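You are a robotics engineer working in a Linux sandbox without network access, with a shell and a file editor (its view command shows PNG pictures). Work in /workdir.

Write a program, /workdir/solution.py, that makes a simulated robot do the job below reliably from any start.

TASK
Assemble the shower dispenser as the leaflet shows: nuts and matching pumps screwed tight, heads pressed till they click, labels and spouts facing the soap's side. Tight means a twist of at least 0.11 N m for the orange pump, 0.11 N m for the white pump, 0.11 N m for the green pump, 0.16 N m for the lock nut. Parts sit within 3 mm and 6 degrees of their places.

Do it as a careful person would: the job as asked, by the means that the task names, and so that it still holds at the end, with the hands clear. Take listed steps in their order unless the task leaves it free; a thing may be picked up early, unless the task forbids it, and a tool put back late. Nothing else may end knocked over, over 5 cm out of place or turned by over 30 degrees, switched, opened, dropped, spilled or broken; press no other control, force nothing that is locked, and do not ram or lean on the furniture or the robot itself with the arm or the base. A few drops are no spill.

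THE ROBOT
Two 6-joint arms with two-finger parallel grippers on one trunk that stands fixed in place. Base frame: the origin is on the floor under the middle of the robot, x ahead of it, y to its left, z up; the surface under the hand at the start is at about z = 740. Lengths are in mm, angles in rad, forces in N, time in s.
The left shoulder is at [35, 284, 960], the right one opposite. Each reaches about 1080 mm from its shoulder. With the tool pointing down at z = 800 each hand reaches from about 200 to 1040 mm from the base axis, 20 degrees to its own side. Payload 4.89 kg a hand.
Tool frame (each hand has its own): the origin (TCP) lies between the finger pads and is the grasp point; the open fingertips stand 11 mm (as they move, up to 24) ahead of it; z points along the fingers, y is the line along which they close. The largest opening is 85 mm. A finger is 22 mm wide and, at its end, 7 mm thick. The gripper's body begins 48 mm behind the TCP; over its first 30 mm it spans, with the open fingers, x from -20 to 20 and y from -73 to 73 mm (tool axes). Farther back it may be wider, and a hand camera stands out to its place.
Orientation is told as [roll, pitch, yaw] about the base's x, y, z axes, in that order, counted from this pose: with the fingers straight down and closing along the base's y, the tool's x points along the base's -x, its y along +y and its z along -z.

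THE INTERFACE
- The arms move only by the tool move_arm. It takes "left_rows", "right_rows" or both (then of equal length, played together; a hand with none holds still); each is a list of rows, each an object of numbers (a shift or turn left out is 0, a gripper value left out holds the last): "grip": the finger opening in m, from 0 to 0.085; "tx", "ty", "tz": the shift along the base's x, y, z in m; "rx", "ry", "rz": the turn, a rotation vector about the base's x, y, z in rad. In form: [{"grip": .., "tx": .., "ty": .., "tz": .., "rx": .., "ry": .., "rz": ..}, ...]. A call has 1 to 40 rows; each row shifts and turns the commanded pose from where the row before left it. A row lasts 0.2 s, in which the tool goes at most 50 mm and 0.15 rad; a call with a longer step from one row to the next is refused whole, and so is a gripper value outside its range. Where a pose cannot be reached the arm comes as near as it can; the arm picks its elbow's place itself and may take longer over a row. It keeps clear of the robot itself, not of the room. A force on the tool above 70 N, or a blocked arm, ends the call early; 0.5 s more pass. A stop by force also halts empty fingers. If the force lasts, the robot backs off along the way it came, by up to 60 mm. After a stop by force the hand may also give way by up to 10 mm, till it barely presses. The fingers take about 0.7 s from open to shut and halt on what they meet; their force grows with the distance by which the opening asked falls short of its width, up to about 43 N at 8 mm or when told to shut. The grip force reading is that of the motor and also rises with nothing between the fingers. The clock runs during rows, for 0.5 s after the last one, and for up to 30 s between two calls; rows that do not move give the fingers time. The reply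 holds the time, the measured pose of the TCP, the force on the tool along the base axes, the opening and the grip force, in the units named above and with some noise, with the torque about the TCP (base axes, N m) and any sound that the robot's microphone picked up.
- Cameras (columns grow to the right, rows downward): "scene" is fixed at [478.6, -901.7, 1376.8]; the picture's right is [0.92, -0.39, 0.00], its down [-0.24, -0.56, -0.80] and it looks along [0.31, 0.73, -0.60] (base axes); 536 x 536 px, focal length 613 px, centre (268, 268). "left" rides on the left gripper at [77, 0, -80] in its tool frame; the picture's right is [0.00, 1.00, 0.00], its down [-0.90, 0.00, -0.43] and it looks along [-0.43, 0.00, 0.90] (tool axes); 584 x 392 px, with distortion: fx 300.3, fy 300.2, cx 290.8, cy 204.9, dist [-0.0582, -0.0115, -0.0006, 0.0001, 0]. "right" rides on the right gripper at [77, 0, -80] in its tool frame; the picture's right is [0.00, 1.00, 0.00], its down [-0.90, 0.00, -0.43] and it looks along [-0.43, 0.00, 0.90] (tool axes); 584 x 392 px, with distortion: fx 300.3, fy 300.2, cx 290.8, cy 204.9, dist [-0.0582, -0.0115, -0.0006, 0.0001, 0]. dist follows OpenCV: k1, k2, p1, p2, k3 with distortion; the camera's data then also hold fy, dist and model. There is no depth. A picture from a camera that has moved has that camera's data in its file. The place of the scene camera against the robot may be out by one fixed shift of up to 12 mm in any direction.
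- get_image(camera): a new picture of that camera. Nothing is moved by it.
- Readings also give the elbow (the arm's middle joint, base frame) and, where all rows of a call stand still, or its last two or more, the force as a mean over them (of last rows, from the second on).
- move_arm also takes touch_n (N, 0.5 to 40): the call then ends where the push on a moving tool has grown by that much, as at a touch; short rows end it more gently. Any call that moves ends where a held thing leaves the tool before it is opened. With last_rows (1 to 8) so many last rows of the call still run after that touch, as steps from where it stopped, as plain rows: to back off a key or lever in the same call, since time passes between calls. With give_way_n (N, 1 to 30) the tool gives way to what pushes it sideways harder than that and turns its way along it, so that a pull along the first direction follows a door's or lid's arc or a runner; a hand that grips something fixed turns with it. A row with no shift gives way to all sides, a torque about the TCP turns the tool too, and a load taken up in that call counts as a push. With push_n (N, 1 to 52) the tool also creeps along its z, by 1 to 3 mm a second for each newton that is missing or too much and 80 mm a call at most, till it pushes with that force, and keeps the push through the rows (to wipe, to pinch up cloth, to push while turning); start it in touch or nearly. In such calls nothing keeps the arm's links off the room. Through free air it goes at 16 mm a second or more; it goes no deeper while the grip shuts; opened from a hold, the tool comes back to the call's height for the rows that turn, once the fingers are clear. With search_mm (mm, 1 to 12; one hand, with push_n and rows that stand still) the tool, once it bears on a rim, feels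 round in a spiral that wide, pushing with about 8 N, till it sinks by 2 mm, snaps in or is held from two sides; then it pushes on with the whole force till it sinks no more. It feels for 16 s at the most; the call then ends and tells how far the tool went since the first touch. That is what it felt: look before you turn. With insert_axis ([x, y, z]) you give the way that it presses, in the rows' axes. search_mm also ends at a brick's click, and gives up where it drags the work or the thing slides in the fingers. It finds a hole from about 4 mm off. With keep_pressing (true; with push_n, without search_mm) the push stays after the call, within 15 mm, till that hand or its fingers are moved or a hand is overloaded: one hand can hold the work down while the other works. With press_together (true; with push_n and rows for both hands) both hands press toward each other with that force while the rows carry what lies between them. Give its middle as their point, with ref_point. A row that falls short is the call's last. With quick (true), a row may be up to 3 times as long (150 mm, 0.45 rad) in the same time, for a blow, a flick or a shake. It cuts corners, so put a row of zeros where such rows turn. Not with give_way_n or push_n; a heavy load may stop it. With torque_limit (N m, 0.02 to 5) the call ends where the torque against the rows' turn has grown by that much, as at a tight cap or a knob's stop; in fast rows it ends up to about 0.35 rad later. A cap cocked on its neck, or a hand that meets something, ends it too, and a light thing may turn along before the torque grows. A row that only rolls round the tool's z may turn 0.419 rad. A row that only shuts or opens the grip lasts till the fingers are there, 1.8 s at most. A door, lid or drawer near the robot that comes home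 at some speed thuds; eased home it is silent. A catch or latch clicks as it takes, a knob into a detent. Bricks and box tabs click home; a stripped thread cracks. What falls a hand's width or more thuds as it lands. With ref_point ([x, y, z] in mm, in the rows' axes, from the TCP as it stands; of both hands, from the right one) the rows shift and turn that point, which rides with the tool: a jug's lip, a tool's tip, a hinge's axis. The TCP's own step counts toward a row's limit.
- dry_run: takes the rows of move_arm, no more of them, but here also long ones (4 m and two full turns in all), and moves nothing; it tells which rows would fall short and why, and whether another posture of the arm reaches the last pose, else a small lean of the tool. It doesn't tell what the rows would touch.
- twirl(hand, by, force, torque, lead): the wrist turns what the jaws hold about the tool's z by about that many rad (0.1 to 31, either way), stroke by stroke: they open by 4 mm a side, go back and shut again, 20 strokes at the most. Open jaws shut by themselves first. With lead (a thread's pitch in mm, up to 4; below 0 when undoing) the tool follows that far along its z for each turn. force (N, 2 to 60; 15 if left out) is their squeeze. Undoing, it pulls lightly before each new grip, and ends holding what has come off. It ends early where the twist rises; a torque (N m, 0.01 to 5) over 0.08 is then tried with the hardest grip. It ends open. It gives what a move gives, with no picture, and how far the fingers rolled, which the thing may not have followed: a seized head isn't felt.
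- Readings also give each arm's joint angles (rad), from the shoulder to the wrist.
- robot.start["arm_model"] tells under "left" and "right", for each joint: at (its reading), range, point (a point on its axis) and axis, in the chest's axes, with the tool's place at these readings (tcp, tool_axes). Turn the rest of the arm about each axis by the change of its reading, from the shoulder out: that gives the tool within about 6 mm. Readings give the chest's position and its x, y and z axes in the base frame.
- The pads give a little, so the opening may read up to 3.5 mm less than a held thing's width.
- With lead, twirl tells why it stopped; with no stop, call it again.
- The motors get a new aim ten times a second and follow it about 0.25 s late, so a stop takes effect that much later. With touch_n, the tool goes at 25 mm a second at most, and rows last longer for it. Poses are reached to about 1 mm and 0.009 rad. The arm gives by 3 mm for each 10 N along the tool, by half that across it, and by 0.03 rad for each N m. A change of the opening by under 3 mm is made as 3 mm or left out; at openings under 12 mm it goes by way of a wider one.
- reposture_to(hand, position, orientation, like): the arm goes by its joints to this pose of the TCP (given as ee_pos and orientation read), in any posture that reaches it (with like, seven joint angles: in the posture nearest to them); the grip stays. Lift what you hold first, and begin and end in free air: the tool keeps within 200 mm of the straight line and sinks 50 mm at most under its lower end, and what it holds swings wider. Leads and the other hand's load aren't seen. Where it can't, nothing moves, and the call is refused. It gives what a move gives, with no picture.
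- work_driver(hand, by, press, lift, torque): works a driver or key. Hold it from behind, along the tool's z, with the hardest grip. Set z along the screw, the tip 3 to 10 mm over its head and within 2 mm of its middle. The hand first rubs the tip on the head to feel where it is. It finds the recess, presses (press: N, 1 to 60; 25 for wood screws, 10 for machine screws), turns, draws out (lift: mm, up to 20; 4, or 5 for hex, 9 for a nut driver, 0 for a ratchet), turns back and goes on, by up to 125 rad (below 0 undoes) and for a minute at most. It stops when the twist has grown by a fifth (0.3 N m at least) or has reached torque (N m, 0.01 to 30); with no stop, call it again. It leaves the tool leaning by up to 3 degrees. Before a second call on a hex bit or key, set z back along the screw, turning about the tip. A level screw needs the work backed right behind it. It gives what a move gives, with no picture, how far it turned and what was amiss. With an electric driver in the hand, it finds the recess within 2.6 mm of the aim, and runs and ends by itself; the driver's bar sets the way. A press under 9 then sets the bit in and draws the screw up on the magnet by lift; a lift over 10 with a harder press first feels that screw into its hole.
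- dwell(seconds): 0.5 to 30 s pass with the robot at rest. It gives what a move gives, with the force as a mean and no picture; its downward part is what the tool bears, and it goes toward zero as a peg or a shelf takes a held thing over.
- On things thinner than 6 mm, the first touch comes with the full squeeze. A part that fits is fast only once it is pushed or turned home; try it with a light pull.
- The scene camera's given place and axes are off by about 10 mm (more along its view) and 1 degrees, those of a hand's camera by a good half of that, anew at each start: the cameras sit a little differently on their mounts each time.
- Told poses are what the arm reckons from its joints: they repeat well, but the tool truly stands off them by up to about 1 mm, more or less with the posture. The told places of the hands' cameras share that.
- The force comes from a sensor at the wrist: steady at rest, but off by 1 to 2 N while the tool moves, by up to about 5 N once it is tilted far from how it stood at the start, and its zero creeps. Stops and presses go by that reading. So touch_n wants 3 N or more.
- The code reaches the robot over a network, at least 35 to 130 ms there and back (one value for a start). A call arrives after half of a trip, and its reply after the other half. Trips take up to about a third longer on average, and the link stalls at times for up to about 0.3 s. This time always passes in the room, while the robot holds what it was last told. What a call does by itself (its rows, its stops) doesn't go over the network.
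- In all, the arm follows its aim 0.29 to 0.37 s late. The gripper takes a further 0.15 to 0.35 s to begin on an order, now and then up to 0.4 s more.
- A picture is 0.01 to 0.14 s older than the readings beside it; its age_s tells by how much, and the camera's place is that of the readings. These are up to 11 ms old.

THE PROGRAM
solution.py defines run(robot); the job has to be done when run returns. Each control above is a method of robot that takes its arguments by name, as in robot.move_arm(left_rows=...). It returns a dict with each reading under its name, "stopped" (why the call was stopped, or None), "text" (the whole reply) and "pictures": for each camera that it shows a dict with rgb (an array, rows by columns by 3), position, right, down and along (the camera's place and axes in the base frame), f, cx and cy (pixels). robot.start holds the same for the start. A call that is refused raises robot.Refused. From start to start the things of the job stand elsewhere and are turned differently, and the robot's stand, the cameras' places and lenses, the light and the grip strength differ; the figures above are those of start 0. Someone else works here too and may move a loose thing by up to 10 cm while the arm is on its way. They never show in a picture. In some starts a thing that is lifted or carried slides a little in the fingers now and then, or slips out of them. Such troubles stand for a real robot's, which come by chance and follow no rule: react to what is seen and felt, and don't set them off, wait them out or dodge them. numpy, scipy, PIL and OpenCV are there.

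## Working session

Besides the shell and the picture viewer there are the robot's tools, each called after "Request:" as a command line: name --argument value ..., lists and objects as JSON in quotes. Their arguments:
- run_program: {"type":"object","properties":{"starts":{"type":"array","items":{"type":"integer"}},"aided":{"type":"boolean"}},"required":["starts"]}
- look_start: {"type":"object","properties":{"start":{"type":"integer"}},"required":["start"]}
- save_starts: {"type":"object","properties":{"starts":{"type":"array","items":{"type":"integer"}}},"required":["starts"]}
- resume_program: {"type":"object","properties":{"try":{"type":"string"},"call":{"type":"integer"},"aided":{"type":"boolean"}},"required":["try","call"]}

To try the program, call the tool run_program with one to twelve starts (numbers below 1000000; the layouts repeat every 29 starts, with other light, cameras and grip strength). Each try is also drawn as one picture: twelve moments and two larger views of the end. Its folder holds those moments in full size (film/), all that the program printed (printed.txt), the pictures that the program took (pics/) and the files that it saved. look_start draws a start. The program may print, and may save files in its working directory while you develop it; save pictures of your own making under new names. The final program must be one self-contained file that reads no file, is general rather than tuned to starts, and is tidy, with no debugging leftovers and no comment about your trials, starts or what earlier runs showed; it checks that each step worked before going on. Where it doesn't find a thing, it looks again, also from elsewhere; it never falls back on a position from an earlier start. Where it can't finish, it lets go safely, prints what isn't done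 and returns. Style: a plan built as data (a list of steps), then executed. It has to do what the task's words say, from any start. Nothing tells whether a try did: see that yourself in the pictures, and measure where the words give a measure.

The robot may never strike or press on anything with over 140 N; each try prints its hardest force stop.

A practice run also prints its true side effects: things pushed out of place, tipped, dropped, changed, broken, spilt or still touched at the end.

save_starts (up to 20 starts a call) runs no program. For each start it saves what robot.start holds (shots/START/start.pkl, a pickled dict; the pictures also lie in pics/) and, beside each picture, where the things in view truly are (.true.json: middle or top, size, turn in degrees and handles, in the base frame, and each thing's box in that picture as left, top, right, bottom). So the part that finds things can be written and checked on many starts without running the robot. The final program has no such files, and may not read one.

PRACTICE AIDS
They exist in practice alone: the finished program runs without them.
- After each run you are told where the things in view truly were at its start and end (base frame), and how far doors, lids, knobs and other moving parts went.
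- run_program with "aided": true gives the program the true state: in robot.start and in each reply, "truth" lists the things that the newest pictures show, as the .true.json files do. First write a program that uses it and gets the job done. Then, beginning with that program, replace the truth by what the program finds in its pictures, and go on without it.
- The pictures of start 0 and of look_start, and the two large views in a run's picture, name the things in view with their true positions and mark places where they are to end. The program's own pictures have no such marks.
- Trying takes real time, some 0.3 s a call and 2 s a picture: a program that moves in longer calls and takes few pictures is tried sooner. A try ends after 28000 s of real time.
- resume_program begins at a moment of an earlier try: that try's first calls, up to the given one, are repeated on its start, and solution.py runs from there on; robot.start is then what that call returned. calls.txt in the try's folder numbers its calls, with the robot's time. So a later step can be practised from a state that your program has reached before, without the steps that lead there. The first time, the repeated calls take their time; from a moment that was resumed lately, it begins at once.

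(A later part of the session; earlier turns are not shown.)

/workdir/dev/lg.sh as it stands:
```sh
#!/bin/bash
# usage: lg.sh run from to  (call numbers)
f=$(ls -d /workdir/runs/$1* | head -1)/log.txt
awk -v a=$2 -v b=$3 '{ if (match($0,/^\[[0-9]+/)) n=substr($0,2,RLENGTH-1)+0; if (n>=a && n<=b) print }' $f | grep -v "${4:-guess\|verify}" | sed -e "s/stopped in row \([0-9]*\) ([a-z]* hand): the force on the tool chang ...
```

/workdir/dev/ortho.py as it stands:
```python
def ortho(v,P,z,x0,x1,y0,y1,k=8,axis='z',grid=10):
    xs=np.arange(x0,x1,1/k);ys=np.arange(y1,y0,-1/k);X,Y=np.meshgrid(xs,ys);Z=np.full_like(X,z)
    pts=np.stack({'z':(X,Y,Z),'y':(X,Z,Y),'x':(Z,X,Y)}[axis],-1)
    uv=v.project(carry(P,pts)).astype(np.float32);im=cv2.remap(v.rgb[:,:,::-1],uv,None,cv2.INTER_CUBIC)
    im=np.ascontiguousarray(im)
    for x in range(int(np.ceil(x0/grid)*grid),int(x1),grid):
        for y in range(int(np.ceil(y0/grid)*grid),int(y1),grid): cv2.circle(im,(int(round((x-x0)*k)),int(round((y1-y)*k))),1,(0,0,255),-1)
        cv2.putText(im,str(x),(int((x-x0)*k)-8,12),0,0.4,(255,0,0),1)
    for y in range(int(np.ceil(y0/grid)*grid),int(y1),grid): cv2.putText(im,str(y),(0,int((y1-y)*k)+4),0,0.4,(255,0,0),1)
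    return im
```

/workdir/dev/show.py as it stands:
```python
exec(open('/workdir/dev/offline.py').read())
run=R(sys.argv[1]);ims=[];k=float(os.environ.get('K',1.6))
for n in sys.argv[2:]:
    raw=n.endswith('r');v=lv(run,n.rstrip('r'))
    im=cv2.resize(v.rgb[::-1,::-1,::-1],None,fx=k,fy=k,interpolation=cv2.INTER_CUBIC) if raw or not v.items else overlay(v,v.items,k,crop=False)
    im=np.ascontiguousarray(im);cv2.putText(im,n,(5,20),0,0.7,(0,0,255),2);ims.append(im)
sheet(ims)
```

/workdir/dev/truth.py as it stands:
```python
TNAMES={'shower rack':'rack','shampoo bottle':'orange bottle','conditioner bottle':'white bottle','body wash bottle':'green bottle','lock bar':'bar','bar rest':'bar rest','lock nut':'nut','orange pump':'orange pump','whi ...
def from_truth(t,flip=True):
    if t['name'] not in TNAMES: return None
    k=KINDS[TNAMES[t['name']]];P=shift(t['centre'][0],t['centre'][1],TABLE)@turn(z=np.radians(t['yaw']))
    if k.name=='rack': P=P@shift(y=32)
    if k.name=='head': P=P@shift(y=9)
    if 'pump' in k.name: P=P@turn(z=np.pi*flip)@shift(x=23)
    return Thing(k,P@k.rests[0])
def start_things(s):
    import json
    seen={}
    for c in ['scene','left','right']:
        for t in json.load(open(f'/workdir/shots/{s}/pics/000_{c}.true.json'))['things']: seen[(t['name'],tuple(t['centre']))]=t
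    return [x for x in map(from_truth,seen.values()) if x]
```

```bash
cd /workdir; dev/lg.sh 034_start219 105 330 "verify" | cut -c1-220
```

```text
[107 246s] measure rack 2 [ 0.18 -0.06 0. ] [ 0. 0. -0.] 0.82
[107 246s] inspect green bottle 2 [0.98 0.41 0. ] [0. 0. 0.01] 0.88
[107 246s] ===== lay lay the bar at x = 0 mm of the rack
[107 246s] take bar right tilts 0.0 0.0 width 39.6 to [810. -66. 846.]
[111 255s] measure bar 2 [-0.5 0.14 0. ] [0. 0. 0.] 0.96
[113 258s] feel None [-0.05 0.2 0.11] [-0.1 0.2 0.6]
[114 260s] gripped bar 40.0 [-0.3 -1. 0.4] [-0.2 0.06 -0.21]
[117 265s] move_arm {} -> [803.7, 12.3, 935.4] [0.0, 0.0, 1.627] 30.0 {'heard': 'thud', 'stopped': 'stopped in row 14 (right hand): the held thing left the tool; the comm
Mishap: the bar slipped out of the fingers
[168 360s] guess bar [739. 109. 752.] 0.53 0.55
[168 360s] guess bar [739. 43. 752.] 0.53 0.77
[168 360s] guess bar [739. 68. 752.] 0.53 0.5
[168 360s] guess bar [739. 117. 752.] 0.53 0.59
[168 360s] guess bar [739. 82. 752.] 0.53 0.47
[168 360s] guess bar [737. 92. 740.] 0.51 0.39
[168 360s] guess bar [737. 68. 740.] 0.51 0.39
[168 360s] guess bar [740. 115. 740.] 0.51 0.49
[168 360s] guess bar [736. 44. 740.] 0.5 0.63
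[168 360s] guess bar [740. 115. 740.] 0.5 0.49
[168 360s] guess bar [741. 44. 740.] 0.5 0.69
[168 360s] guess bar [739. 43. 752.] 0.48 0.78
[168 360s] tumble bar [739. 44. 749.] [-0. 0.06 1. ] 0.98 [0.77, 0.35]
[168 360s] found bar (([739.3, 44. , 749. ]), -90)
[168 360s] take bar left tilts 0.58 0.52 width 39.6 to [810. -66. 846.]
[172 390s] measure bar 2 [-0.38 0.04 -0.19] [0. 0.01 0. ] 0.97
[174 394s] feel None [-0.01 0.83 -0.13] [-2.6 -2.2 1.7]
[175 396s] gripped bar 40.0 [-2.2 -2.6 1.9] [0.09 0.5 0.09]
[179 404s] seen bar [ 1.22 -0.35 4.7 ] [0. 0.03 0. ] 0.95 apart 3.32 SLID
[181 411s] seen bar [ 2.64 -0.28 7. ] [0. 0.08 0. ] 0.97 apart 6.44 SLID
[183 415s] feel touch9 [ 0.16 -0.53 9.3 ] [-3.2 -3.3 1.3]
[185 418s] take bar left tilts 0.58 0.52 width 39.6 to [810. -66. 846.]
[189 430s] measure bar 2 [ 0.61 -0.11 0.25] [ 0. -0.01 0. ] 0.99
[191 433s] feel None [-0.55 0.47 0.3 ] [-4.4 -1.5 2.4]
[192 435s] gripped bar 40.0 [-3. -2.6 2. ] [-0.35 -0.45 -0.12]
[196 443s] seen bar [ 0.31 0.06 -0.25] [-0. 0. -0.] 0.95 apart 0.13 
[198 448s] seen bar [ 0.31 -0.23 0. ] [-0. 0. -0.] 0.98 apart 0.26 
[198 448s] measure rack 2 [-0.11 -0.11 0. ] [0. 0. 0.01] 0.78
[200 453s] feel touch15[-0.07 -0.4 6.53] [-2.4 -3. 1.7]
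[200 453s] lowered [-0.23 -0.53 3.53]
[201 459s] move_arm {'push_n': 8, 'search_mm': 3, 'insert_axis': [0, 0, -1]} -> [809.9, -56.4, 871.3] [-0.007, -0.519, -1.504] 40.0 {'stopped': 'stopped in row 3 (left ha
[201 459s] search [[1.2, 0.0, 0.2]] it sank and bears again, or is held from [-6.1 -1.7 2.3]
[202 460s] feel touch3 [0. 0.1 6.73] [-5.1 -3.5 1.9]
[202 460s] lowered [ 0.87 -0.43 3.73]
Mishap: the bar does not go in
[205 467s] seen bar [ 0.12 -0.12 -0.27] [ 0. -0.01 0. ] 0.98 apart 0.7 
[207 471s] feel touch8 [ 0.75 -0.1 3. ] [-2.2 -2.6 1.8]
[259 570s] take bar left tilts 0.59 0.52 width 39.6 to [810. -67. 846.]
[263 583s] measure bar 2 [-0.38 0.28 -0.15] [0. 0.01 0. ] 0.98
[265 587s] feel touch7 [-0.6 2.21 2.45] [-4.8 -1.1 -0.4]
Mishap: the fingers met something on their way round the bar
[317 686s] take bar left tilts 0.59 0.52 width 39.6 to [810. -66. 846.]
[321 698s] measure bar 2 [-0.61 0.01 -0.06] [0. 0.01 0. ] 0.98
[323 702s] feel touch7 [1.13 3.02 4.14] [-3.2 -2.8 0.1]
Mishap: the fingers met something on their way round the bar
```

```bash
cd /workdir; cat src/i_plan.py; cat src/g_world.py
```

```text
# ---------------------------------------------------------------- choosing paths and grasps

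STANDOFF = 65.0  # from how far the fingers go straight at a thing
RISE = 25.0  # how far a thing is lifted straight up


def route(world, hand, goal, opening=0.0, room=-1.0):
    """The lowest clear path to the goal: up, across and down. None if there is none, or too little room there."""
    start, arm, load = hand.aim, hand.arm, hand.load

    def gaps(poses):
        spheres, fine = hand.spheres(poses, max(opening, hand.opening))
        if load:
            spheres = np.concatenate([spheres, carry_spheres(poses @ load.hold, load.thing.kind.shape.spheres)], 1)
        return np.where(fine, np.minimum(world.gaps(spheres), heights(spheres)), -np.inf)

    def climb(pose, level):
        return [arm.within_reach(step) for step in line(pose, shift(z=max(level - pose[2, 3], 0)) @ pose, 15)]

    ends = gaps(np.array([arm.within_reach(start), goal]))
    if ends[1] < room:
        return None
    least_up, least_down = np.minimum(ends - 1, 3)
    sideways = [turn(z=angle)[:3, 0] * 50 for angle in np.radians(range(0, 360, 45))]
    for aside in [np.zeros(3), -50 * start[:3, 2], *sideways]:
        out = line(start, shift(*aside) @ start, 10) if aside.any() else [arm.within_reach(start)]
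        for rise in (0, 30, 60, 90, 120, 160, 200, 260):
            level = min(start[2, 3], goal[2, 3]) + rise
            up, down = out + climb(out[-1], level), [goal] + climb(goal, level)
            across = arm.sweep(up[-1], down[-1])
            if (gaps(np.array(up[-1:] + across)).min() > 18 and gaps(np.array(up)).min() > least_up
                    and gaps(np.array(down)).min() > least_down):
                return up + up[-1:] + across + down[::-1]
    return None


def tool_pose(x, y, z, yaw=0.0, pitch=0.0):
    return shift(x, y, z) @ turn(z=yaw) @ turn(y=pitch) @ DOWN


def vantages(world, point, outward):
    """Poses of the tool from which its camera sees the point on a face that looks this way, the best first."""
    found = []
    for away, yaw, pitch in itertools.product((210, 290), np.radians(range(0, 360, 30)), (-0.3, 0, 0.3, 0.6)):
        camera = tool_pose(*point, yaw, pitch) @ shift(*-away * unit([-0.35, 0, 0.94]))
        facing = unit(camera[:3, 3] - point) @ outward
        if facing > 0.3 and unhidden(camera[:3, 3], np.array([point]), world.bodies())[0]:
            found.append((away / 500 + abs(facing - 0.65), camera @ shift(*-CAMERA)))
    return [pose for _, pose in sorted(found, key=lambda pair: pair[0])]


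@dataclass(eq=False)
class Way:
    """Which hand takes a thing how, and to which pose."""
    hand: Hand
    grasp: Grasp
    goal: np.ndarray


def possible(costs):
    return bool(np.isfinite(costs).any())


def cheapest(hands, thing, costs, poses):
    """The way that costs least, or None."""
    pose, hand, grasp = np.unravel_index(costs.argmin(), costs.shape)
    return Way(hands[hand], thing.kind.grasps[grasp], poses[pose]) if possible(costs) else None


def tilts_of(poses):
    return np.arccos(np.clip(-poses[..., 2, 2], -1, 1))


def alike(kind, pose):
    return np.array([pose @ turn(z=2 * np.pi * step / kind.turns) for step in range(kind.turns)])


def grasp_costs(world, hands, thing, poses, rise, least_room, most_tilt, wanted=True):
    """What it costs to hold the thing, by pose, hand and grasp; infinite where it can't be done.

    The hand needs room to come straight at the thing, to close or open, and to rise with it.
    """
    grasps = thing.kind.grasps
    tools = np.array(poses)[:, None] @ np.array([grasp.pose for grasp in grasps])
    widths = np.array([grasp.width for grasp in grasps])
    costs = np.full((len(poses), len(hands), len(grasps)), np.inf)
    wanted = np.broadcast_to(wanted, costs.shape)
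    for (number, hand), sample in itertools.product(enumerate(hands), {g.width: g for g in grasps}.values()):
        chosen = wanted[:, number] & (widths == sample.width) & (tilts_of(tools) < most_tilt)
        chosen &= abs(tools[..., 2, 1]) < 0.6
        room = np.full(chosen.shape, np.inf)
        stations = [(shift(z=up) @ tools, sample.width) for up in (0, rise, rise / 2)]
        stations += [(tools @ shift(z=-back), sample.wide) for back in np.linspace(0, STANDOFF, 4)]
        for station, opening in stations:
            if chosen.any():
                spheres, fine = hand.spheres(station[chosen], opening)
                fine &= heights(spheres) > 1.2
                gaps = np.full(len(fine), -1.0)
                gaps[fine] = world.gaps(spheres[fine], thing)
                room[chosen] = np.minimum(room[chosen], gaps)
                chosen &= room > least_room
        roll = hand.arm.joints(tools[chosen])[0][:, 5]
        costs[:, number][chosen] = tilts_of(tools[chosen]) ** 2 + 0.01 * roll ** 2 + 2 / (0.5 + room[chosen])
    for number, hand in enumerate(hands):
        for snag in hand.snags:
            apart = np.linalg.norm((tools - snag)[..., :3, 2:], axis=-2)
            costs[:, number] += 5 * (apart < (0.15, 150)).all(-1)
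    return costs + [grasp.cost for grasp in grasps]


def taking_costs(world, hands, thing):
    """The costs of taking the thing from where it lies. Nothing may lie over it."""
    lifted = np.array([shift(z=up) @ thing.pose for up in np.linspace(0, RISE, 6)])
    gaps = world.gaps(carry_spheres(lifted, thing.kind.shape.spheres), thing)
    free = thing.seat is not None or gaps.min() > min(gaps[0] - 2.5, 3)
    return grasp_costs(world, hands, thing, [thing.pose], RISE, 0.3, 1.1, free)


def seating_costs(world, hands, thing, seat):
    """The costs of setting the thing on each of the poses that are as good as this seat."""
    kind = thing.kind
    poses = shift(z=kind.perch + kind.drop) @ alike(kind, seat)
    return grasp_costs(world, hands, thing, poses, kind.entry, 0.3, kind.lean, [grasp.seats for grasp in kind.grasps])


def upright_way(world, hands, thing):
    """The best way to hold a mounted thing along its axis."""
    poses = alike(thing.kind, thing.pose)
    return cheapest(hands, thing, grasp_costs(world, hands, thing, poses, 0, 0.3, 0.02), poses)


def free_spots(world, hands, thing):
    """Places on the table with room round them, those first that both hands reach with ease."""
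    hull = ConvexHull(world.table)
    axes = [np.arange(low, high, 20) for low, high in zip(hull.min_bound, hull.max_bound)]
    spots = np.stack(np.meshgrid(*axes), -1).reshape(-1, 2)
    spots = spots[(spots @ hull.equations[:, :2].T + hull.equations[:, 2]).max(1) < -25]
    radius = thing.kind.shape.high[1] + 20
    room = world.gaps(np.array([[(x, y, TABLE + z, radius) for z in (10, 60)] for x, y in spots]), thing)
    reach = np.max([np.linalg.norm(spots - hand.arm.base[:2], axis=1) for hand in hands], 0)
    chosen = []
    for spot in spots[room > 0][np.argsort((reach - 4 * room)[room > 0])]:
        if all(np.linalg.norm(spot - other) > 35 for other in chosen):
            chosen.append(spot)
    return chosen[:30]


def resting_poses(world, hands, thing, rest):
    """For each free place, the poses in which the thing can lie so there. The bar's first rest is on its stand."""
    kind, stands = thing.kind, world.named("bar rest")
    if kind.name == "bar" and rest is kind.rests[0]:
        places = [alike(kind, stand.pose @ rest) for stand in stands
                  if thing.pose is None or distance(thing.pose, stand.pose @ rest) > 10]
    else:
        turned = np.array([turn(z=np.radians(yaw)) @ rest @ turn(z=np.radians(roll))
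                           for yaw in range(0, 360, 30) for roll in (QUARTERS if kind.labelled and rest[2, 3] else (0,))])
        places, stands = [shift(*spot, TABLE) @ turned for spot in free_spots(world, hands, thing)], []
    places = (poses[world.gaps(carry_spheres(poses, kind.shape.spheres), thing, *stands) > (4 if stands else 15)]
              for poses in places)
    return (poses for poses in places if len(poses))


def stopover(world, hands, thing, taking, onward=None):
    """A way to a free place from which the thing can be taken on.

    `taking` and `onward` are the costs of each hand and grasp before and after the stopover.
    What can't be stood up at once is laid down so that it can be stood up from there.
    """
    onward = np.zeros(taking.shape) if onward is None else onward
    for rest in thing.kind.rests if possible(taking) else ():
        for poses in resting_poses(world, hands, thing, rest):
            halting = grasp_costs(world, hands, thing, poses, RISE, 4, 1.1, np.isfinite(taking) | np.isfinite(onward))
            way = cheapest(hands, thing, taking + halting + (halting + onward).min((1, 2), keepdims=True), poses)
            if way:
                return way
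        onward = np.array([0 if tilts_of(grasp.pose) < 0.8 else np.inf for grasp in thing.kind.grasps])
    return None


def fewest(things, enough):
    """The first smallest set of up to two of these things that is enough, or None."""
    sets = (group for size in range(3) for group in itertools.combinations(things, size))
    return next((list(group) for group in sets if enough(group)), None)


def hinderers(world, thing, point, costs):
    """The loose things round the point that have to go for the costs to be finite; None if that won't help."""
    near = sorted((other for other in world.loose() if other is not thing and np.linalg.norm(other.middle - point) < 200),
                  key=lambda other: np.linalg.norm(other.middle - point))
    if not possible(costs(world.changed(without=near))):
        return None
    return fewest(near, lambda group: possible(costs(world.changed(without=group))))


# ---------------------------------------------------------------- the things of the job

@dataclass(eq=False)
class Grasp:
    pose: np.ndarray  # of the tool in the thing's frame
    width: float
    cost: float
    seats: bool  # it is firm and exact enough for seating the thing

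    @property
    def wide(self):
        return min(self.width + 14, OPEN)

    @property
    def loose(self):
        return min(self.width + 8, OPEN)


def grasps(height, width, yaws, depths, tilts=range(-45, 46, 15), sides=(0,), frame=shift(), cost=0.0):
    """Ways to close on a thing at this height, the fingertips reaching past it by one of the depths.

    Those with a cost of their own only serve to shift the thing on the table.
    """
    return [Grasp(frame @ shift(z=height) @ turn(z=np.radians(yaw)) @ shift(x=side) @ turn(y=np.radians(tilt)) @ DOWN
                  @ shift(z=depth - fingertip(width)), width, cost + 0.05 * rank + 0.01 * abs(side), not cost)
            for yaw in yaws for tilt in tilts for side in sides for rank, depth in enumerate(depths)]


@dataclass(eq=False)
class Kind:
    name: str
    shape: Shape
    grasps: list = ()
    rests: tuple = (shift(),)  # how it lies on the table, and how else after a fall
    turns: int = 1  # how many turns about z leave it alike
    labelled: bool = False  # only a label tells its four sides apart
    clear: float = 0.7  # the share of its edges that shows in most light
    swivel: float = 0.005  # how far it may turn about the tool's axis between the fingers
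    shimmer: float = 1.0  # how far its edges may seem to move while it is held fast
    entry: float = 0.0  # from how far above its seat it is lowered
    drop: float = 0.0  # how far above its seat it may be let go
    lean: float = 1.4  # how far the tool may lean when it sets it there
    perch: float = 0.0  # how far above its seat it stands till it is screwed or pressed home
    mate: Shape = None  # what it goes onto, in the seat's frame

    def fit(self, pose, views, reach, others):
        """The pose up to about `reach` from this one that fits the views best, and how well. What stands, stays level."""
        shape = self.shape
        if any(abs(pose[2] - (shift(z=TABLE) @ rest)[2]).max() < 1e-4 and rest[2, 2] == 1 for rest in self.rests):
            return fit_edges(shape, pose, views, (reach, reach, 0, 0, 0, reach / shape.radii[2]), others)
        turns = reach / shape.radii * (1, 1, self.turns < 6)
        return fit_edges(shape, pose, views, (*[0.9 * reach] * 3, *turns), others, pose @ shift(*shape.middle))

    def righted(self, pose):
        """A pose that looks much like this one and suits the grasps: top up, and a round thing not rolled."""
        pose = pose @ self.shape.flip if pose[2, 2] < -0.5 else pose
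        if self.turns < 6:
            return pose
        x, y, z = pose[:3, 2]
        return shift(*pose[:3, 3]) @ turn(z=np.arctan2(y, x)) @ turn(y=np.arctan2(np.hypot(x, y), z))


COLOURS = ("orange", "white", "green")
LYING = turn(y=np.pi / 2)
QUARTERS = range(0, 360, 90)
FINE_TILTS = range(-40, 41, 8)
ACROSS = [side * tilt for tilt in range(45, 136, 15) for side in (1, -1)]
PUMP_GRASPS = (grasps(0, 2 * COLLAR, (0, 180), (10, 7), range(-150, 151, 15))
               + grasps(0, 2 * COLLAR, (-15, 15, 165, 195), (6,), ACROSS, cost=1)
               + grasps(11, 17.8, (90, 270), (3,), range(-16, 17, 8), frame=inverse(LYING), cost=3)
               + grasps(-23, 10, (0, 180), (7,), ACROSS, cost=1.5))
BOTTLE_GRASPS = (grasps(90, 47.4, QUARTERS, (14, 9))
                 + [grasp for height in (25, 50, 75) for grasp in grasps(height, 47.4, QUARTERS, (5, -12), ACROSS, cost=1)]
                 + [grasp for height in (25, 50, 75)
                    for grasp in grasps(height, 51, [q + side for q in QUARTERS for side in (25, -25)], (-5,), ACROSS, cost=4)]
                 + grasps(113, 22, range(0, 360, 45), (7,), range(-120, 121, 15), cost=3))
BAR_GRASPS = (grasps(2.5, 39.6, (0, 180), (4, 1), range(-30, 31, 10))
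              + grasps(2.5, 39.6, (0, 180), (4, 1), (-10, 0, 10), (-125, -100, -70, -35, 35, 70, 100, 125), cost=1))
NUT_GRASPS = (grasps(7, 23.5, range(0, 360, 20), (4.5, 3, 1.5), range(-30, 31, 15))
              + grasps(10, 23.5, (0, 180), (0,), (-45, 45), cost=1) + grasps(7, 23.5, (0, 180), (5,), ACROSS, cost=2))
SOAP_GRASPS = ([grasp for tilt in FINE_TILTS  # the fingertips' lowest corners stay above the dish's rim
                for grasp in grasps(12.3 + 11 * abs(np.sin(np.radians(tilt))), 60.8, (90, 270), (0,), (tilt,), (0, -6, 6))]
               + grasps(15, 39.2, (0, 180), (2,), (-15, 0, 15))
               + grasps(15, 60.8, (90, 270), (4,), cost=0.5) + grasps(15, 39.2, (0, 180), (4,), cost=0.5))
KINDS = {kind.name: kind for kind in (
    Kind("rack", RACK),
    Kind("holder", HOLDER, turns=2, clear=0.58),
    Kind("bar rest", BAR_REST, turns=2),
    *(Kind(colour + " bottle", bottle_shape(colour), BOTTLE_GRASPS, (shift(), shift(z=23.6) @ LYING),
           labelled=True, entry=75) for colour in COLOURS),
    Kind("bar", BAR, BAR_GRASPS, (shift(z=11.5), shift()), turns=2, entry=42, drop=2.5),
    Kind("nut", NUT, NUT_GRASPS, (shift(), shift(z=11.7) @ LYING),
         turns=6, clear=0.8, entry=25, lean=0.02, perch=6, mate=STUD),
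    *(Kind(colour + " pump", pump_shape(colour), PUMP_GRASPS, (shift(z=COLLAR) @ LYING,),
           turns=24, entry=72, perch=15.5, mate=NECK) for colour in COLOURS),
    Kind("head", HEAD, grasps(15, 23.8, [side * yaw for yaw in range(62, 119, 14) for side in (1, -1)], (8,)),
         swivel=0.08, entry=20, lean=0.02, perch=5.9, mate=STEM),
    Kind("dish", DISH, grasps(13, 74.2, (90, 270), (4.5, 3), FINE_TILTS, (0, -8, 8)) + grasps(11, 53.6, (0, 180), (5,)),
         turns=2, clear=0.62, shimmer=3.0, entry=25, drop=1.5),
    Kind("soap", SOAP, SOAP_GRASPS, turns=2, entry=30))}
INVENTORY = ("rack", "bar", "orange bottle", "green bottle", "white bottle", "dish", "soap", "holder",
             "head", "head", "head", "orange pump", "green pump", "nut", "nut", "white pump")
TALLEST, STANDS = 190.0, 275.0  # the heights of the finished dispenser and of the stands behind it
COUNTER = np.array([-390.0, -60.0, 205.0])  # the corner of a counter, from the stands, the side table and the table top


@dataclass(eq=False)
class Thing:
    kind: Kind
    pose: np.ndarray = None  # None while it is in a hand or lost
    seat: np.ndarray = None  # its pose in the rack's frame, once it is mounted
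    last: np.ndarray = None  # its pose when it was lost

    @property
    def middle(self):
        return carry(self.pose, self.kind.shape.middle)

    @property
    def top(self):
        return np.r_[self.middle[:2], carry(self.pose, self.kind.shape.points)[:, 2].max()]


@dataclass(eq=False)
class World:
    """What is known to lie on the table."""
    things: list
    table: list = ()  # points (x, y) that are known to be on the table
    wall: tuple = ((0.0,), (2000.0,))  # for some y, the x at which the stands at the back begin
    side: float = -np.inf  # the y at which the side table begins

    @property
    def rack(self):
        return self.named("rack")[0]

    def wall_at(self, y):
        return np.interp(y, *self.wall)

    def named(self, name):
        return [thing for thing in self.things if thing.kind.name == name]

    def placed(self, *skip):
        return [thing for thing in self.things if thing.pose is not None and thing not in skip]

    def loose(self):
        """The parts that lie on the table."""
        return [thing for thing in self.placed() if thing.kind.grasps and thing.seat is None]

    def bodies(self, *skip):
        return [(thing.kind.shape, thing.pose) for thing in self.placed(*skip)]

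    def changed(self, without=(), more=()):
        """A world like this one in which to try something out."""
        return replace(self, things=[thing for thing in self.things if thing not in without] + list(more))

    def place(self, thing, pose):
        """Notes where the thing is. What is mounted goes with the rack."""
        thing.pose = pose
        for part in self.things if thing is self.rack else ():
            if part.seat is not None:
                part.pose = None if pose is None else pose @ part.seat

    def lose(self, thing):
        thing.last, thing.seat = thing.pose, None
        self.place(thing, None)

    def mount(self, thing, seat):
        thing.pose, thing.seat = self.rack.pose @ seat, seat

    def at(self, name, seat):
        """The thing of this name that is mounted at this seat or stands over it, or None."""
        return next((thing for thing in self.named(name)
                     if thing.seat is not None and abs(thing.seat - seat)[:2, 3].max() < 10), None)

    def gaps(self, spheres, *skip):
        """For each set of spheres, the least distance from the things, the stands and the counter."""
        height = spheres[..., 2] - spheres[..., 3] - TABLE
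        recess = np.clip(0.15 * (spheres[..., 2] - TABLE), 0, 35)
        gaps = np.maximum(self.wall_at(spheres[..., 1]) + recess - spheres[..., 0] - spheres[..., 3], height - STANDS + 18)
        corner = COUNTER + (min(self.wall[1]), self.side, TABLE)
        gaps = np.minimum(gaps, (spheres[..., :3] - corner).max(-1) - spheres[..., 3])
        low = height < TALLEST + FAR
        near = spheres[low]
        gaps[low] = np.min([gaps[low]] + [shape.gaps(pose, near) for shape, pose in self.bodies(*skip)], 0)
        return gaps.min(-1).clip(max=FAR)


def heights(spheres):
    """For each set of spheres, the least distance from the table."""
    return (spheres[..., 2] - spheres[..., 3]).min(-1) - TABLE
```

```bash
cd /workdir; dev/lg.sh 034_start223 0 353 "guess\|seen\|feel\|mate\|lowered" | cut -c1-200 | grep -v "verify.* \(0.[789]\|1.0\)[0-9]*$"
```

```text
[50 95s] found rack (([804.7, -92.2, 740. ]), -89)
[50 95s] found bar (([647.6, 123.2, 751.5]), 92)
[50 95s] found orange bottle (([ 746.6, -544.9, 740. ]), 5)
[50 95s] label orange bottle [ nan 1.49 0.02 0.02]
[50 95s] found green bottle (([ 913.3, -304.4, 740. ]), 77)
[50 95s] label green bottle [ nan 0.05 1.18 0.04]
[50 95s] found white bottle (([ 928.9, -176.9, 740. ]), 43)
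[50 95s] label white bottle [-0.01 0.01 1.8 0.1 ]
[50 95s] found dish (([912.7, 67.3, 740. ]), 166)
[50 95s] found soap (([900.4, 212. , 740. ]), 13)
[50 95s] found holder (([ 686.1, -385.6, 740. ]), 87)
[50 95s] found head (([731.1, 139.2, 740. ]), 175)
[50 95s] found head (([919.2, 138. , 740. ]), 139)
[50 95s] found head (([936.1, -59.9, 740. ]), -145)
[50 95s] found orange pump (([ 622.3, -431.4, 754.9]), 74)
[50 95s] found green pump (([ 629.8, -159.3, 755.1]), -57)
[50 95s] found nut (([ 777.7, -387.4, 740. ]), 3)
[50 95s] found nut (([ 839. , -389.1, 740. ]), -1)
[50 95s] found white pump (([ 756. , -329.6, 755. ]), -1)
[50 95s] ===== make_room
[50 95s] ===== lay lay the orange bottle at x = -72 mm of the rack
[50 95s] take orange bottle right tilts 0.0 0.0 width 47.4 to [803. -20. 746.]
[55 133s] measure orange bottle 2 [ 0.02 -0.38 0. ] [ 0. 0. -0.01] 0.94
[58 138s] gripped orange bottle 46.4 [-0.1 0. 0.8] [0.35 0.09 0.04]
[61 144s] move_arm {} -> [810.6, -403.4, 987.9] [-0.005, -0.005, -0.55] 37.2 {'heard': 'thud', 'stopped': 'stopped in row 19 (right hand): the held thing left the tool; t
Mishap: the orange bottle slipped out of the fingers
[110 232s] verify nut [0.8 0.6 0. ] 0.07
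[110 232s] verify white pump [-1. 1.4 -0. ] 0.32
[110 232s] tumble white pump [773. -19. 758.] [ 0.01 1. -0.05] 0.64 [0.86, 0.32]
[110 232s] found orange bottle (([ 769.4, -425.8, 768.9]), -160)
[110 232s] label orange bottle [ 1.11 nan -0.02 -0.01]
[110 232s] found nut (([ 752. , -290.6, 756. ]), 16)
[110 232s] found white pump (([ 756.6, -290.1, 755. ]), 12)
[110 232s] take orange bottle right tilts 0.6 1.05 width 47.4 to [722. 15. 740.]
[115 266s] measure orange bottle 2 [-0.65 -0.11 -0.07] [ 0.01 0.01 -0. ] 0.86
[118 272s] gripped orange bottle 46.4 [-2.1 0.1 0.2] [-0.31 0.07 0.05]
[127 295s] take orange bottle left tilts 0.0 0.0 width 47.4 to [803. -20. 746.]
[132 315s] measure orange bottle 2 [ 0.83 -0. 0. ] [ 0. 0. -0.01] 0.9
[135 320s] gripped orange bottle 46.4 [-0.4 0.1 0.9] [-0.12 0.68 0.04]
[141 332s] measure rack 2 [-0.27 -0.32 0. ] [0. 0. 0.] 0.86
[148 347s] measure rack 2 [0.17 0.04 0. ] [ 0. 0. -0.] 0.92
[148 347s] inspect orange bottle 2 [ 0.26 -0.43 0. ] [ 0. 0. -0.02] 0.96
[148 347s] ===== lay lay the white bottle at x = 0 mm of the rack
[148 347s] take white bottle right tilts 0.26 0.26 width 47.4 to [804. -93. 746.]
[153 365s] measure white bottle 2 [ 0.34 -0.14 0. ] [0. 0. 0.] 0.93
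[156 370s] gripped white bottle 46.4 [ 0.7 -1. 0.9] [ 0.4 -0.52 -0.12]
[160 376s] measure rack 1 [0.44 0.35 0. ] [ 0. 0. -0.] 0.89
[167 392s] measure rack 2 [-0.19 -0.14 0. ] [ 0. 0. -0.] 0.88
[167 392s] inspect white bottle 2 [-0.51 0.63 0. ] [ 0. 0. -0.01] 0.92
[167 392s] ===== lay lay the green bottle at x = 72 mm of the rack
[167 392s] take green bottle right tilts 0.0 0.0 width 47.4 to [ 807. -164. 746.]
[171 400s] measure green bottle 2 [-0.03 -0.33 0. ] [0. 0. 0.] 0.95
[174 405s] gripped green bottle 46.4 [-1.4 -0.6 0.8] [-0.06 -0.23 -0.66]
[178 412s] measure rack 1 [ 0.98 -0.15 0. ] [ 0. 0. -0.01] 0.9
[185 428s] measure rack 2 [-0.71 0.1 0. ] [0. 0. 0.01] 0.86
[185 428s] inspect green bottle 2 [0.39 0.69 0. ] [0. 0. 0.] 0.94
[185 428s] ===== lay lay the bar at x = 0 mm of the rack
[185 428s] take bar right tilts 0.0 0.0 width 39.6 to [805. -92. 846.]
[189 436s] measure bar 2 [0.1 0.05 0. ] [ 0. 0. -0.] 0.98
[192 441s] gripped bar 39.9 [-0.3 -0.7 1. ] [ 0.03 -0.02 -0.31]
[198 450s] measure rack 2 [1.28 0.1 0. ] [0. 0. 0.] 0.76
[201 458s] move_arm {'push_n': 8, 'search_mm': 3, 'insert_axis': [0, 0, -1]} -> [806.1, -93.3, 887.0] [0.005, -0.012, 1.587] 39.9 {'stopped': 'stopped in row 3 (right han
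[201 458s] search [[-0.8, -0.5, -6.8]] it sank and bears again, or is held fro [-1.3 -1.2 1.1]
[203 467s] move_arm {'push_n': 8, 'search_mm': 3, 'insert_axis': [0, 0, -1]} -> [805.5, -91.4, 869.4] [-0.002, 0.08, 1.6] 39.9 {'stopped': 'stopped in row 3 (right hand):
[203 467s] search [[-0.6, 2.0, -17.7]] it sank and bears again, or is held fro [-1.4 -0.4 0.1]
[209 477s] measure rack 2 [-1.53 -0.35 0. ] [ 0. 0. -0.] 0.87
[209 477s] inspect bar 2 [0.58 0.93 0. ] [0. 0. 0.] 0.91
[209 477s] ===== draw draw the white bottle at x = 0 mm of the rack
[209 477s] pull 0
[209 477s] ===== screw screw the nut at x = -126 mm of the rack
[209 477s] take nut right tilts 0.0 0.0 width 23.5 to [802. 33. 851.]
[213 486s] measure nut 2 [-0.12 -0.38 0. ] [0. 0. 0.11] 1.0
[216 492s] gripped nut 22.5 [-1.1 -0.7 -0.1] [-0.47 0.2 0.16]
[222 501s] measure rack 2 [-0.37 -0.2 0. ] [0. 0. 0.] 0.88
[225 571s] twirl {'hand': 'right', 'by': 31.0, 'force': 15, 'torque': 0.22, 'lead': 1.0} -> [801.5, 32.8, 880.9] [-0.002, 0.003, -2.238] 34.4 {'fingers rolled': 18.5, 'st
[225 571s] twirled 3.24
[226 632s] twirl {'hand': 'right', 'by': 22.361812904927888, 'force': 15, 'torque': 0.22, 'lead': 1.0} -> [801.3, 33.3, 878.0] [0.011, 0.012, -2.229] 34.4 {'fingers rolle
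[226 632s] twirled 0.34
[227 666s] twirl {'hand': 'right', 'by': 6.0, 'force': 15, 'torque': 0.22, 'lead': 1.0} -> [801.1, 32.8, 877.5] [0.002, -0.019, 0.276] 34.4 {'fingers rolled': 3.491, 'str
[227 666s] twirled -0.16
[232 673s] measure rack 2 [0.28 0.41 0. ] [0. 0. 0.] 0.85
[232 673s] inspect nut 2 [0.36 0.5 0. ] [0. 0. 0.] 0.99
[232 673s] ===== screw screw the nut at x = 126 mm of the rack
[232 673s] take white pump right tilts 0.01 0.0 width 28.4 to [682. 15. 754.]
[236 682s] measure white pump 2 [ 0.43 -0.53 -0.82] [ 0.01 -0.03 0. ] 0.87
[239 687s] gripped white pump 28.8 [-0.6 -1.2 0. ] [-0.15 -0.3 -0.27]
[242 695s] move_arm {} -> [683.0, 15.1, 794.2] [-0.003, -0.002, 0.522] 28.8 {'heard': 'thud, thud'}
[247 703s] take nut right tilts 0.02 0.0 width 23.5 to [662. -45. 752.]
[251 718s] measure nut 2 [-0.68 0.25 0.51] [-0.01 0.04 -0.06] 0.32
Mishap: the nut is not where it was
[302 812s] verify holder [4.6 0.1 0. ] 0.23
[302 812s] verify green pump [2.2 2.1 0.2] 0.34
[302 812s] verify nut [-0.4 -0.4 -0.3] 0.16
[302 812s] tumble green pump [ 789. -165. 854.] [-0.05 1. 0.07] 0.45 [0.0, 0.32]
[302 812s] tumble green pump [ 792. -169. 855.] [ 0.06 -0.99 0.1 ] 0.4 [0.0, 0.32]
[352 936s] tumble green pump [ 790. -160. 854.] [ 0.07 -1. -0.06] 0.51 [0.0, 0.34]
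[352 936s] tumble green pump [ 790. -160. 854.] [ 0.07 -1. -0.06] 0.51 [0.0, 0.34]
[352 936s] found holder (([645.4, -93.5, 740. ]), 111)
[352 936s] found green pump False
[352 936s] found nut (([ 781.3, -362.5, 740. ]), 3)
[352 936s] take nut right tilts 0.0 0.0 width 23.5 to [ 808. -218. 851.]
```

View /workdir/runs/034_start223/film.png

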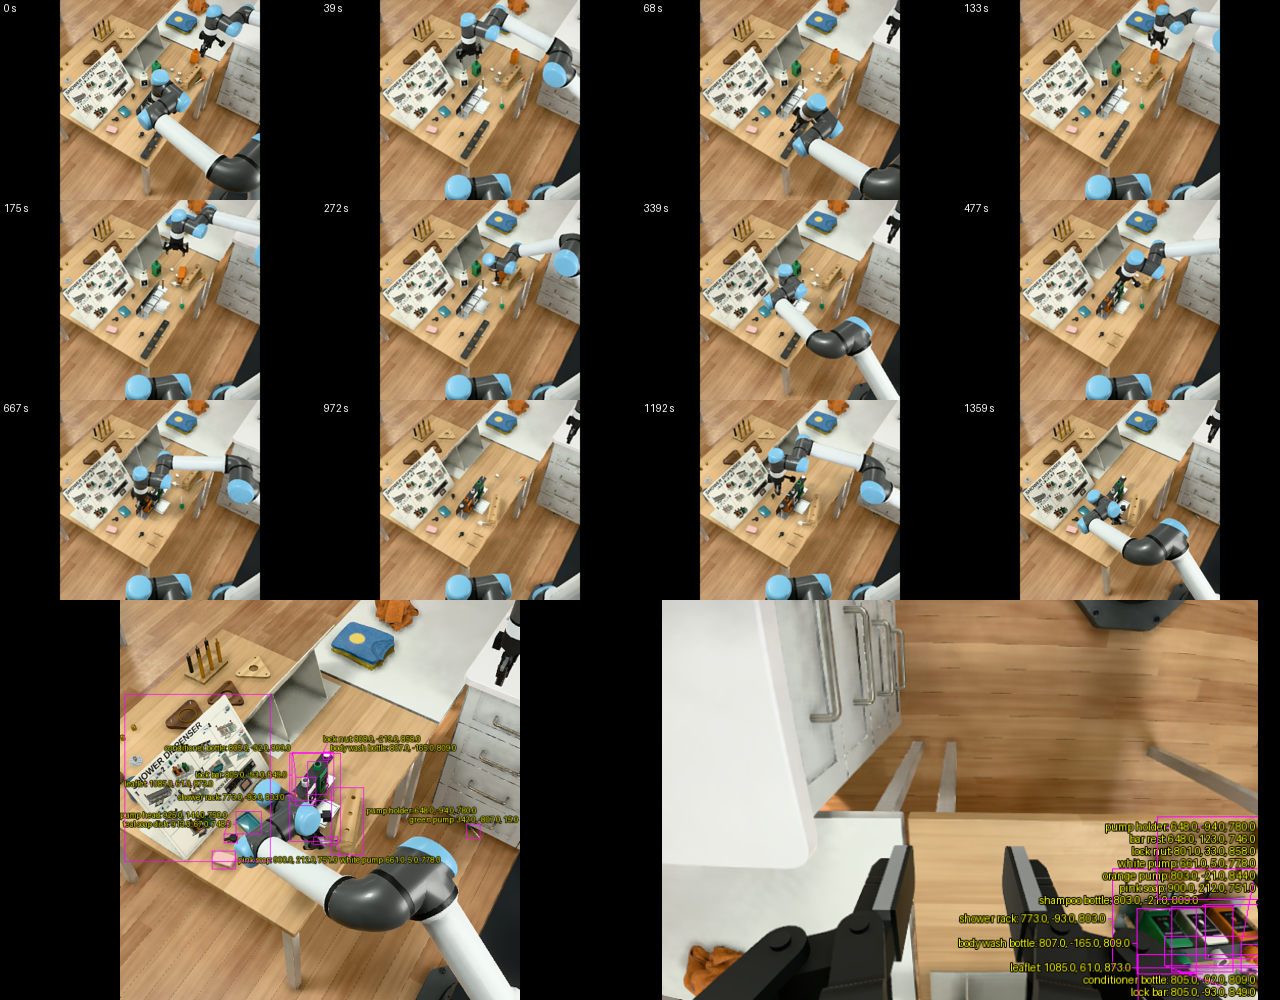

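```bash
cd /workdir; export OMP_NUM_THREADS=1 OPENBLAS_NUM_THREADS=1; ls runs/034_start223/ | grep "^v02[2-5]"; sed -n 230,252p runs/034_start223/calls.txt; K=1.1 python dev/show.py 034_start223 234 236 240 243 249 251; cat src/d_parts.py; cat dev/offline.py
```

```text
v0220.pkl
v0222.pkl
v0230.pkl
v0232.pkl
v0234.pkl
v0236.pkl
v0240.pkl
v0243.pkl
v0249.pkl
v0251.pkl
v0255.pkl
v0257.pkl
v0259.pkl
230 670.2 s get_image
231 673.2 s move_arm
232 673.3 s get_image
233 679.2 s move_arm
234 679.3 s get_image
235 682.0 s move_arm
236 682.1 s get_image
237 683.7 s move_arm
238 685.8 s move_arm
239 687.3 s move_arm
240 687.4 s get_image
241 688.9 s move_arm
242 695.1 s move_arm
243 695.1 s get_image
244 696.5 s move_arm
245 699.0 s move_arm
246 700.8 s move_arm
247 702.9 s move_arm
248 714.6 s move_arm
249 714.6 s get_image
250 717.8 s move_arm
251 717.9 s get_image
252 719.2 s move_arm


# The rack's frame: x along the pockets, the tray toward -y, the origin on the table under the middle pocket.
PITCH, POST, FLOOR, TRAY = 72.0, 126.0, 6.0, -66.0
SHOULDER, BOTTLE_TOP, STUD_TOP, BAR_THICKNESS = 100.0, 126.0, 125.3, 5.0
NUT_SEAT, PUMP_SEAT, HEAD_SEAT, SOAP_SEAT = 111.0, 126.5, 143.7, 10.3
COLLAR = 14.2  # the radius of a pump's collar


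def rack_shape():
    solids = [Solid(280, 66, 0, 5.5, y=2.4, colour="steel", traced=False),
              Solid(99.7, 69, 0, 5.5, y=-65.1, colour="steel", traced=False),
              Solid(280, 1.8, 5.5, 65.6, y=34.7, traced=False)]
    rim = [(140, 33.8), (140, -30.6), (49.8, -30.6), (49.8, -99.6), (0, -99.6)]
    lip = [(12, 28.1), (38.5, 28.1), (38.5, -28.1), (12, -28.1), (12, -31.1), (41.5, -31.1), (41.5, 31.1), (12, 31.1)]
    curves = [outline(280, 1.8, 0, 65.6, y=34.7), outline(200.4, 56.4, 0, 21.1)]
    for side in (-1, 1):
        solids += [cylinder(11.5, 5.5, 106.5, x=side * POST), cylinder(5.8, 106.5, STUD_TOP, x=side * POST),
                   Solid(200.4, 3, 5.5, 21.1, y=side * 26.7, traced=False),
                   Solid(3, 62.2, 5.5, 12.1, x=side * 40, y=TRAY, traced=False)]
        curves += [np.array([(side * 140, 33.8, 65.6)] + [(side * x, y, 5.5) for x, y in rim]),
                   np.array([(side * x, TRAY + y, 12.1) for x, y in lip + lip[:1]]),
                   outline(15.6, 50.4, 0, 21.1, side * PITCH / 2)]
    for x in (-PITCH, 0, PITCH):
        curves.append(outline(50.4, 50.4, 0, 21.1, x))
        solids += [Solid(3, 50.4, 5.5, 21.1, x=x + side * 26.7, traced=False) for side in (-1, 1)]
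    return Shape(solids, curves)


def bottle_shape(colour):
    """The label is on the face toward -y."""
    return Shape([Solid(47.2, 47.2, 0, SHOULDER, corner=4.5, edge=3, colour=colour + " black"),
                  cylinder(22, SHOULDER, BOTTLE_TOP)], [ring(16.5, BOTTLE_TOP), ring(22, BOTTLE_TOP)])


def pump_shape(colour):
    """The origin is the middle of the collar, the stem points along z."""
    return Shape([cylinder(2 * COLLAR, -8.9, 8.9, edge=1, colour=colour), cylinder(13.6, 8.9, 17, colour=colour),
                  cylinder(7.5, 17, 25.7, edge=1.5, colour=colour), cylinder(10, -25, -8.9, colour="white"),
                  cylinder(5, -71, -25, colour="white")])


RACK = rack_shape()
BAR = Shape([Solid(279.5, 39.6, 0, BAR_THICKNESS, corner=8, colour="black")],
            [ring(25.3, BAR_THICKNESS, x) for x in (-PITCH, 0, PITCH)]
            + [ring(7.8, BAR_THICKNESS, x) for x in (-POST, POST)])
BAR_REST = Shape([Solid(85, 14, 0, 12)] + [Solid(11, 60, 0, 12, x=x) for x in (-37, 37)])
NUT = Shape([cylinder(23.5, 0, 14, colour="steel", traced=False)], [ring(22.8, 14), ring(6, 14)])
HEAD = Shape([cylinder(23.8, 11, 20.8, edge=1.5, colour="black"), cylinder(16.5, 0, 11, colour="black"),
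              Solid(6.8, 21.6, 13.2, 20, corner=1, edge=1, y=-18.8, colour="black")])  # the spout points to -y
DISH = Shape([Solid(74.2, 53.6, 3, 16, corner=8, colour="teal"), Solid(70, 50, 0, 3, corner=6, traced=False)],
             [outline(69, 48.5, 5.5, 16)])
SOAP = Shape([Solid(60.8, 39.2, 0, 21.5, corner=5.8, edge=4, colour="pink")])
HOLDER = Shape([Solid(189.5, 46.5, 69, 74, corner=6), Solid(189.5, 69.5, 0, 6.5, corner=2, blends=True)]
               + [Solid(7.5, 46.5, 6.5, 69, x=x) for x in (-90, 90)]
               + [cylinder(16, 72, 73.5, x=x, colour="creased", traced=False) for x in (-60, 0, 60)],
               [ring(14, 74, x) for x in (-60, 0, 60)])

# What nuts, pumps and heads go onto, each in the frame of the part when it is home.
STUD = Shape([cylinder(5.8, 0.5, 14.3)], [ring(5.8, 14.3)])
NECK = Shape([cylinder(22, -15, 5.5)], [ring(16.5, 5.5), ring(22, 5.5)])
STEM = Shape([cylinder(2 * COLLAR, -26.1, -8.3, edge=1), cylinder(13.6, -8.3, -0.2), cylinder(7.5, -0.2, 8.5, edge=1.5)])
exec(open('/workdir/dev/common.py').read());exec(src(*'abcdefghijklm'))
exec(open('/workdir/dev/ortho.py').read());exec(open('/workdir/dev/truth.py').read())
np.set_printoptions(suppress=True,linewidth=170,precision=2)
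class Rb:
    def __init__(s,n=0): s.start=pickle.load(open(f'/workdir/shots/{n}/start.pkl','rb'))
def survey_data(run):
    d=pickle.load(open(run+'/data.pkl','rb'));V=[]
    cache=run+'/mounts.pkl';M=pickle.load(open(cache,'rb')) if os.path.exists(cache) else {}
    for h in HANDS:
        ss=[s for s in d['store'] if s['hand']==h]
        vs=[View({**s['pic'],'rgb':cv2.imdecode(s['pic']['rgb'],1)},s['tool'],s['opening'],np.eye(4)) for s in ss]
        if h not in M: M[h]=calibrate(vs)
        for v in vs: v.remount(M[h]);v.hand=h
        w=table_colour(vs)
        for v in vs: v.wood=w
        V+=vs
    pickle.dump(M,open(cache,'wb'))
    T=d['things'];return V,list(T.values() if isinstance(T,dict) else T)
def saved_world(run):
    st=pickle.load(open(run+'/world.pkl','rb'))
    W=World([Thing(KINDS[k],p,s) for k,p,s in st['things']],st['table'],st['wall'])
    b=W.named('bar')[0];W.things.append(Thing(KINDS['bar rest'],shift(*b.pose[:2,3],TABLE)@turn(z=yaw_of(b.pose))))
    return W
def R(x): return glob.glob(f'/workdir/runs/{x}*')[0]
def lv(run,n):
    d=pickle.load(open(f'{run}/v{int(n):04d}.pkl','rb'));v=View({**d['pic'],'rgb':cv2.imdecode(d['pic']['rgb'],1)},d['tool'],d['opening'],d['mount']);v.d=d
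    v.items=[(KINDS[k].shape,p) for k,p in d['things']];v.names=[k for k,p in d['things']]
    return v
def state(run,n):
    st=pickle.load(open(f'{R(run)}/s{n:04d}.pkl','rb'));rb=Rb();rb.start['arm_model']=st['model'];J=Job(rb)
    J.world=World([Thing(KINDS[k],p,s) for k,p,s in st['things']],st['table'],st['wall'],st['side']);return J
```

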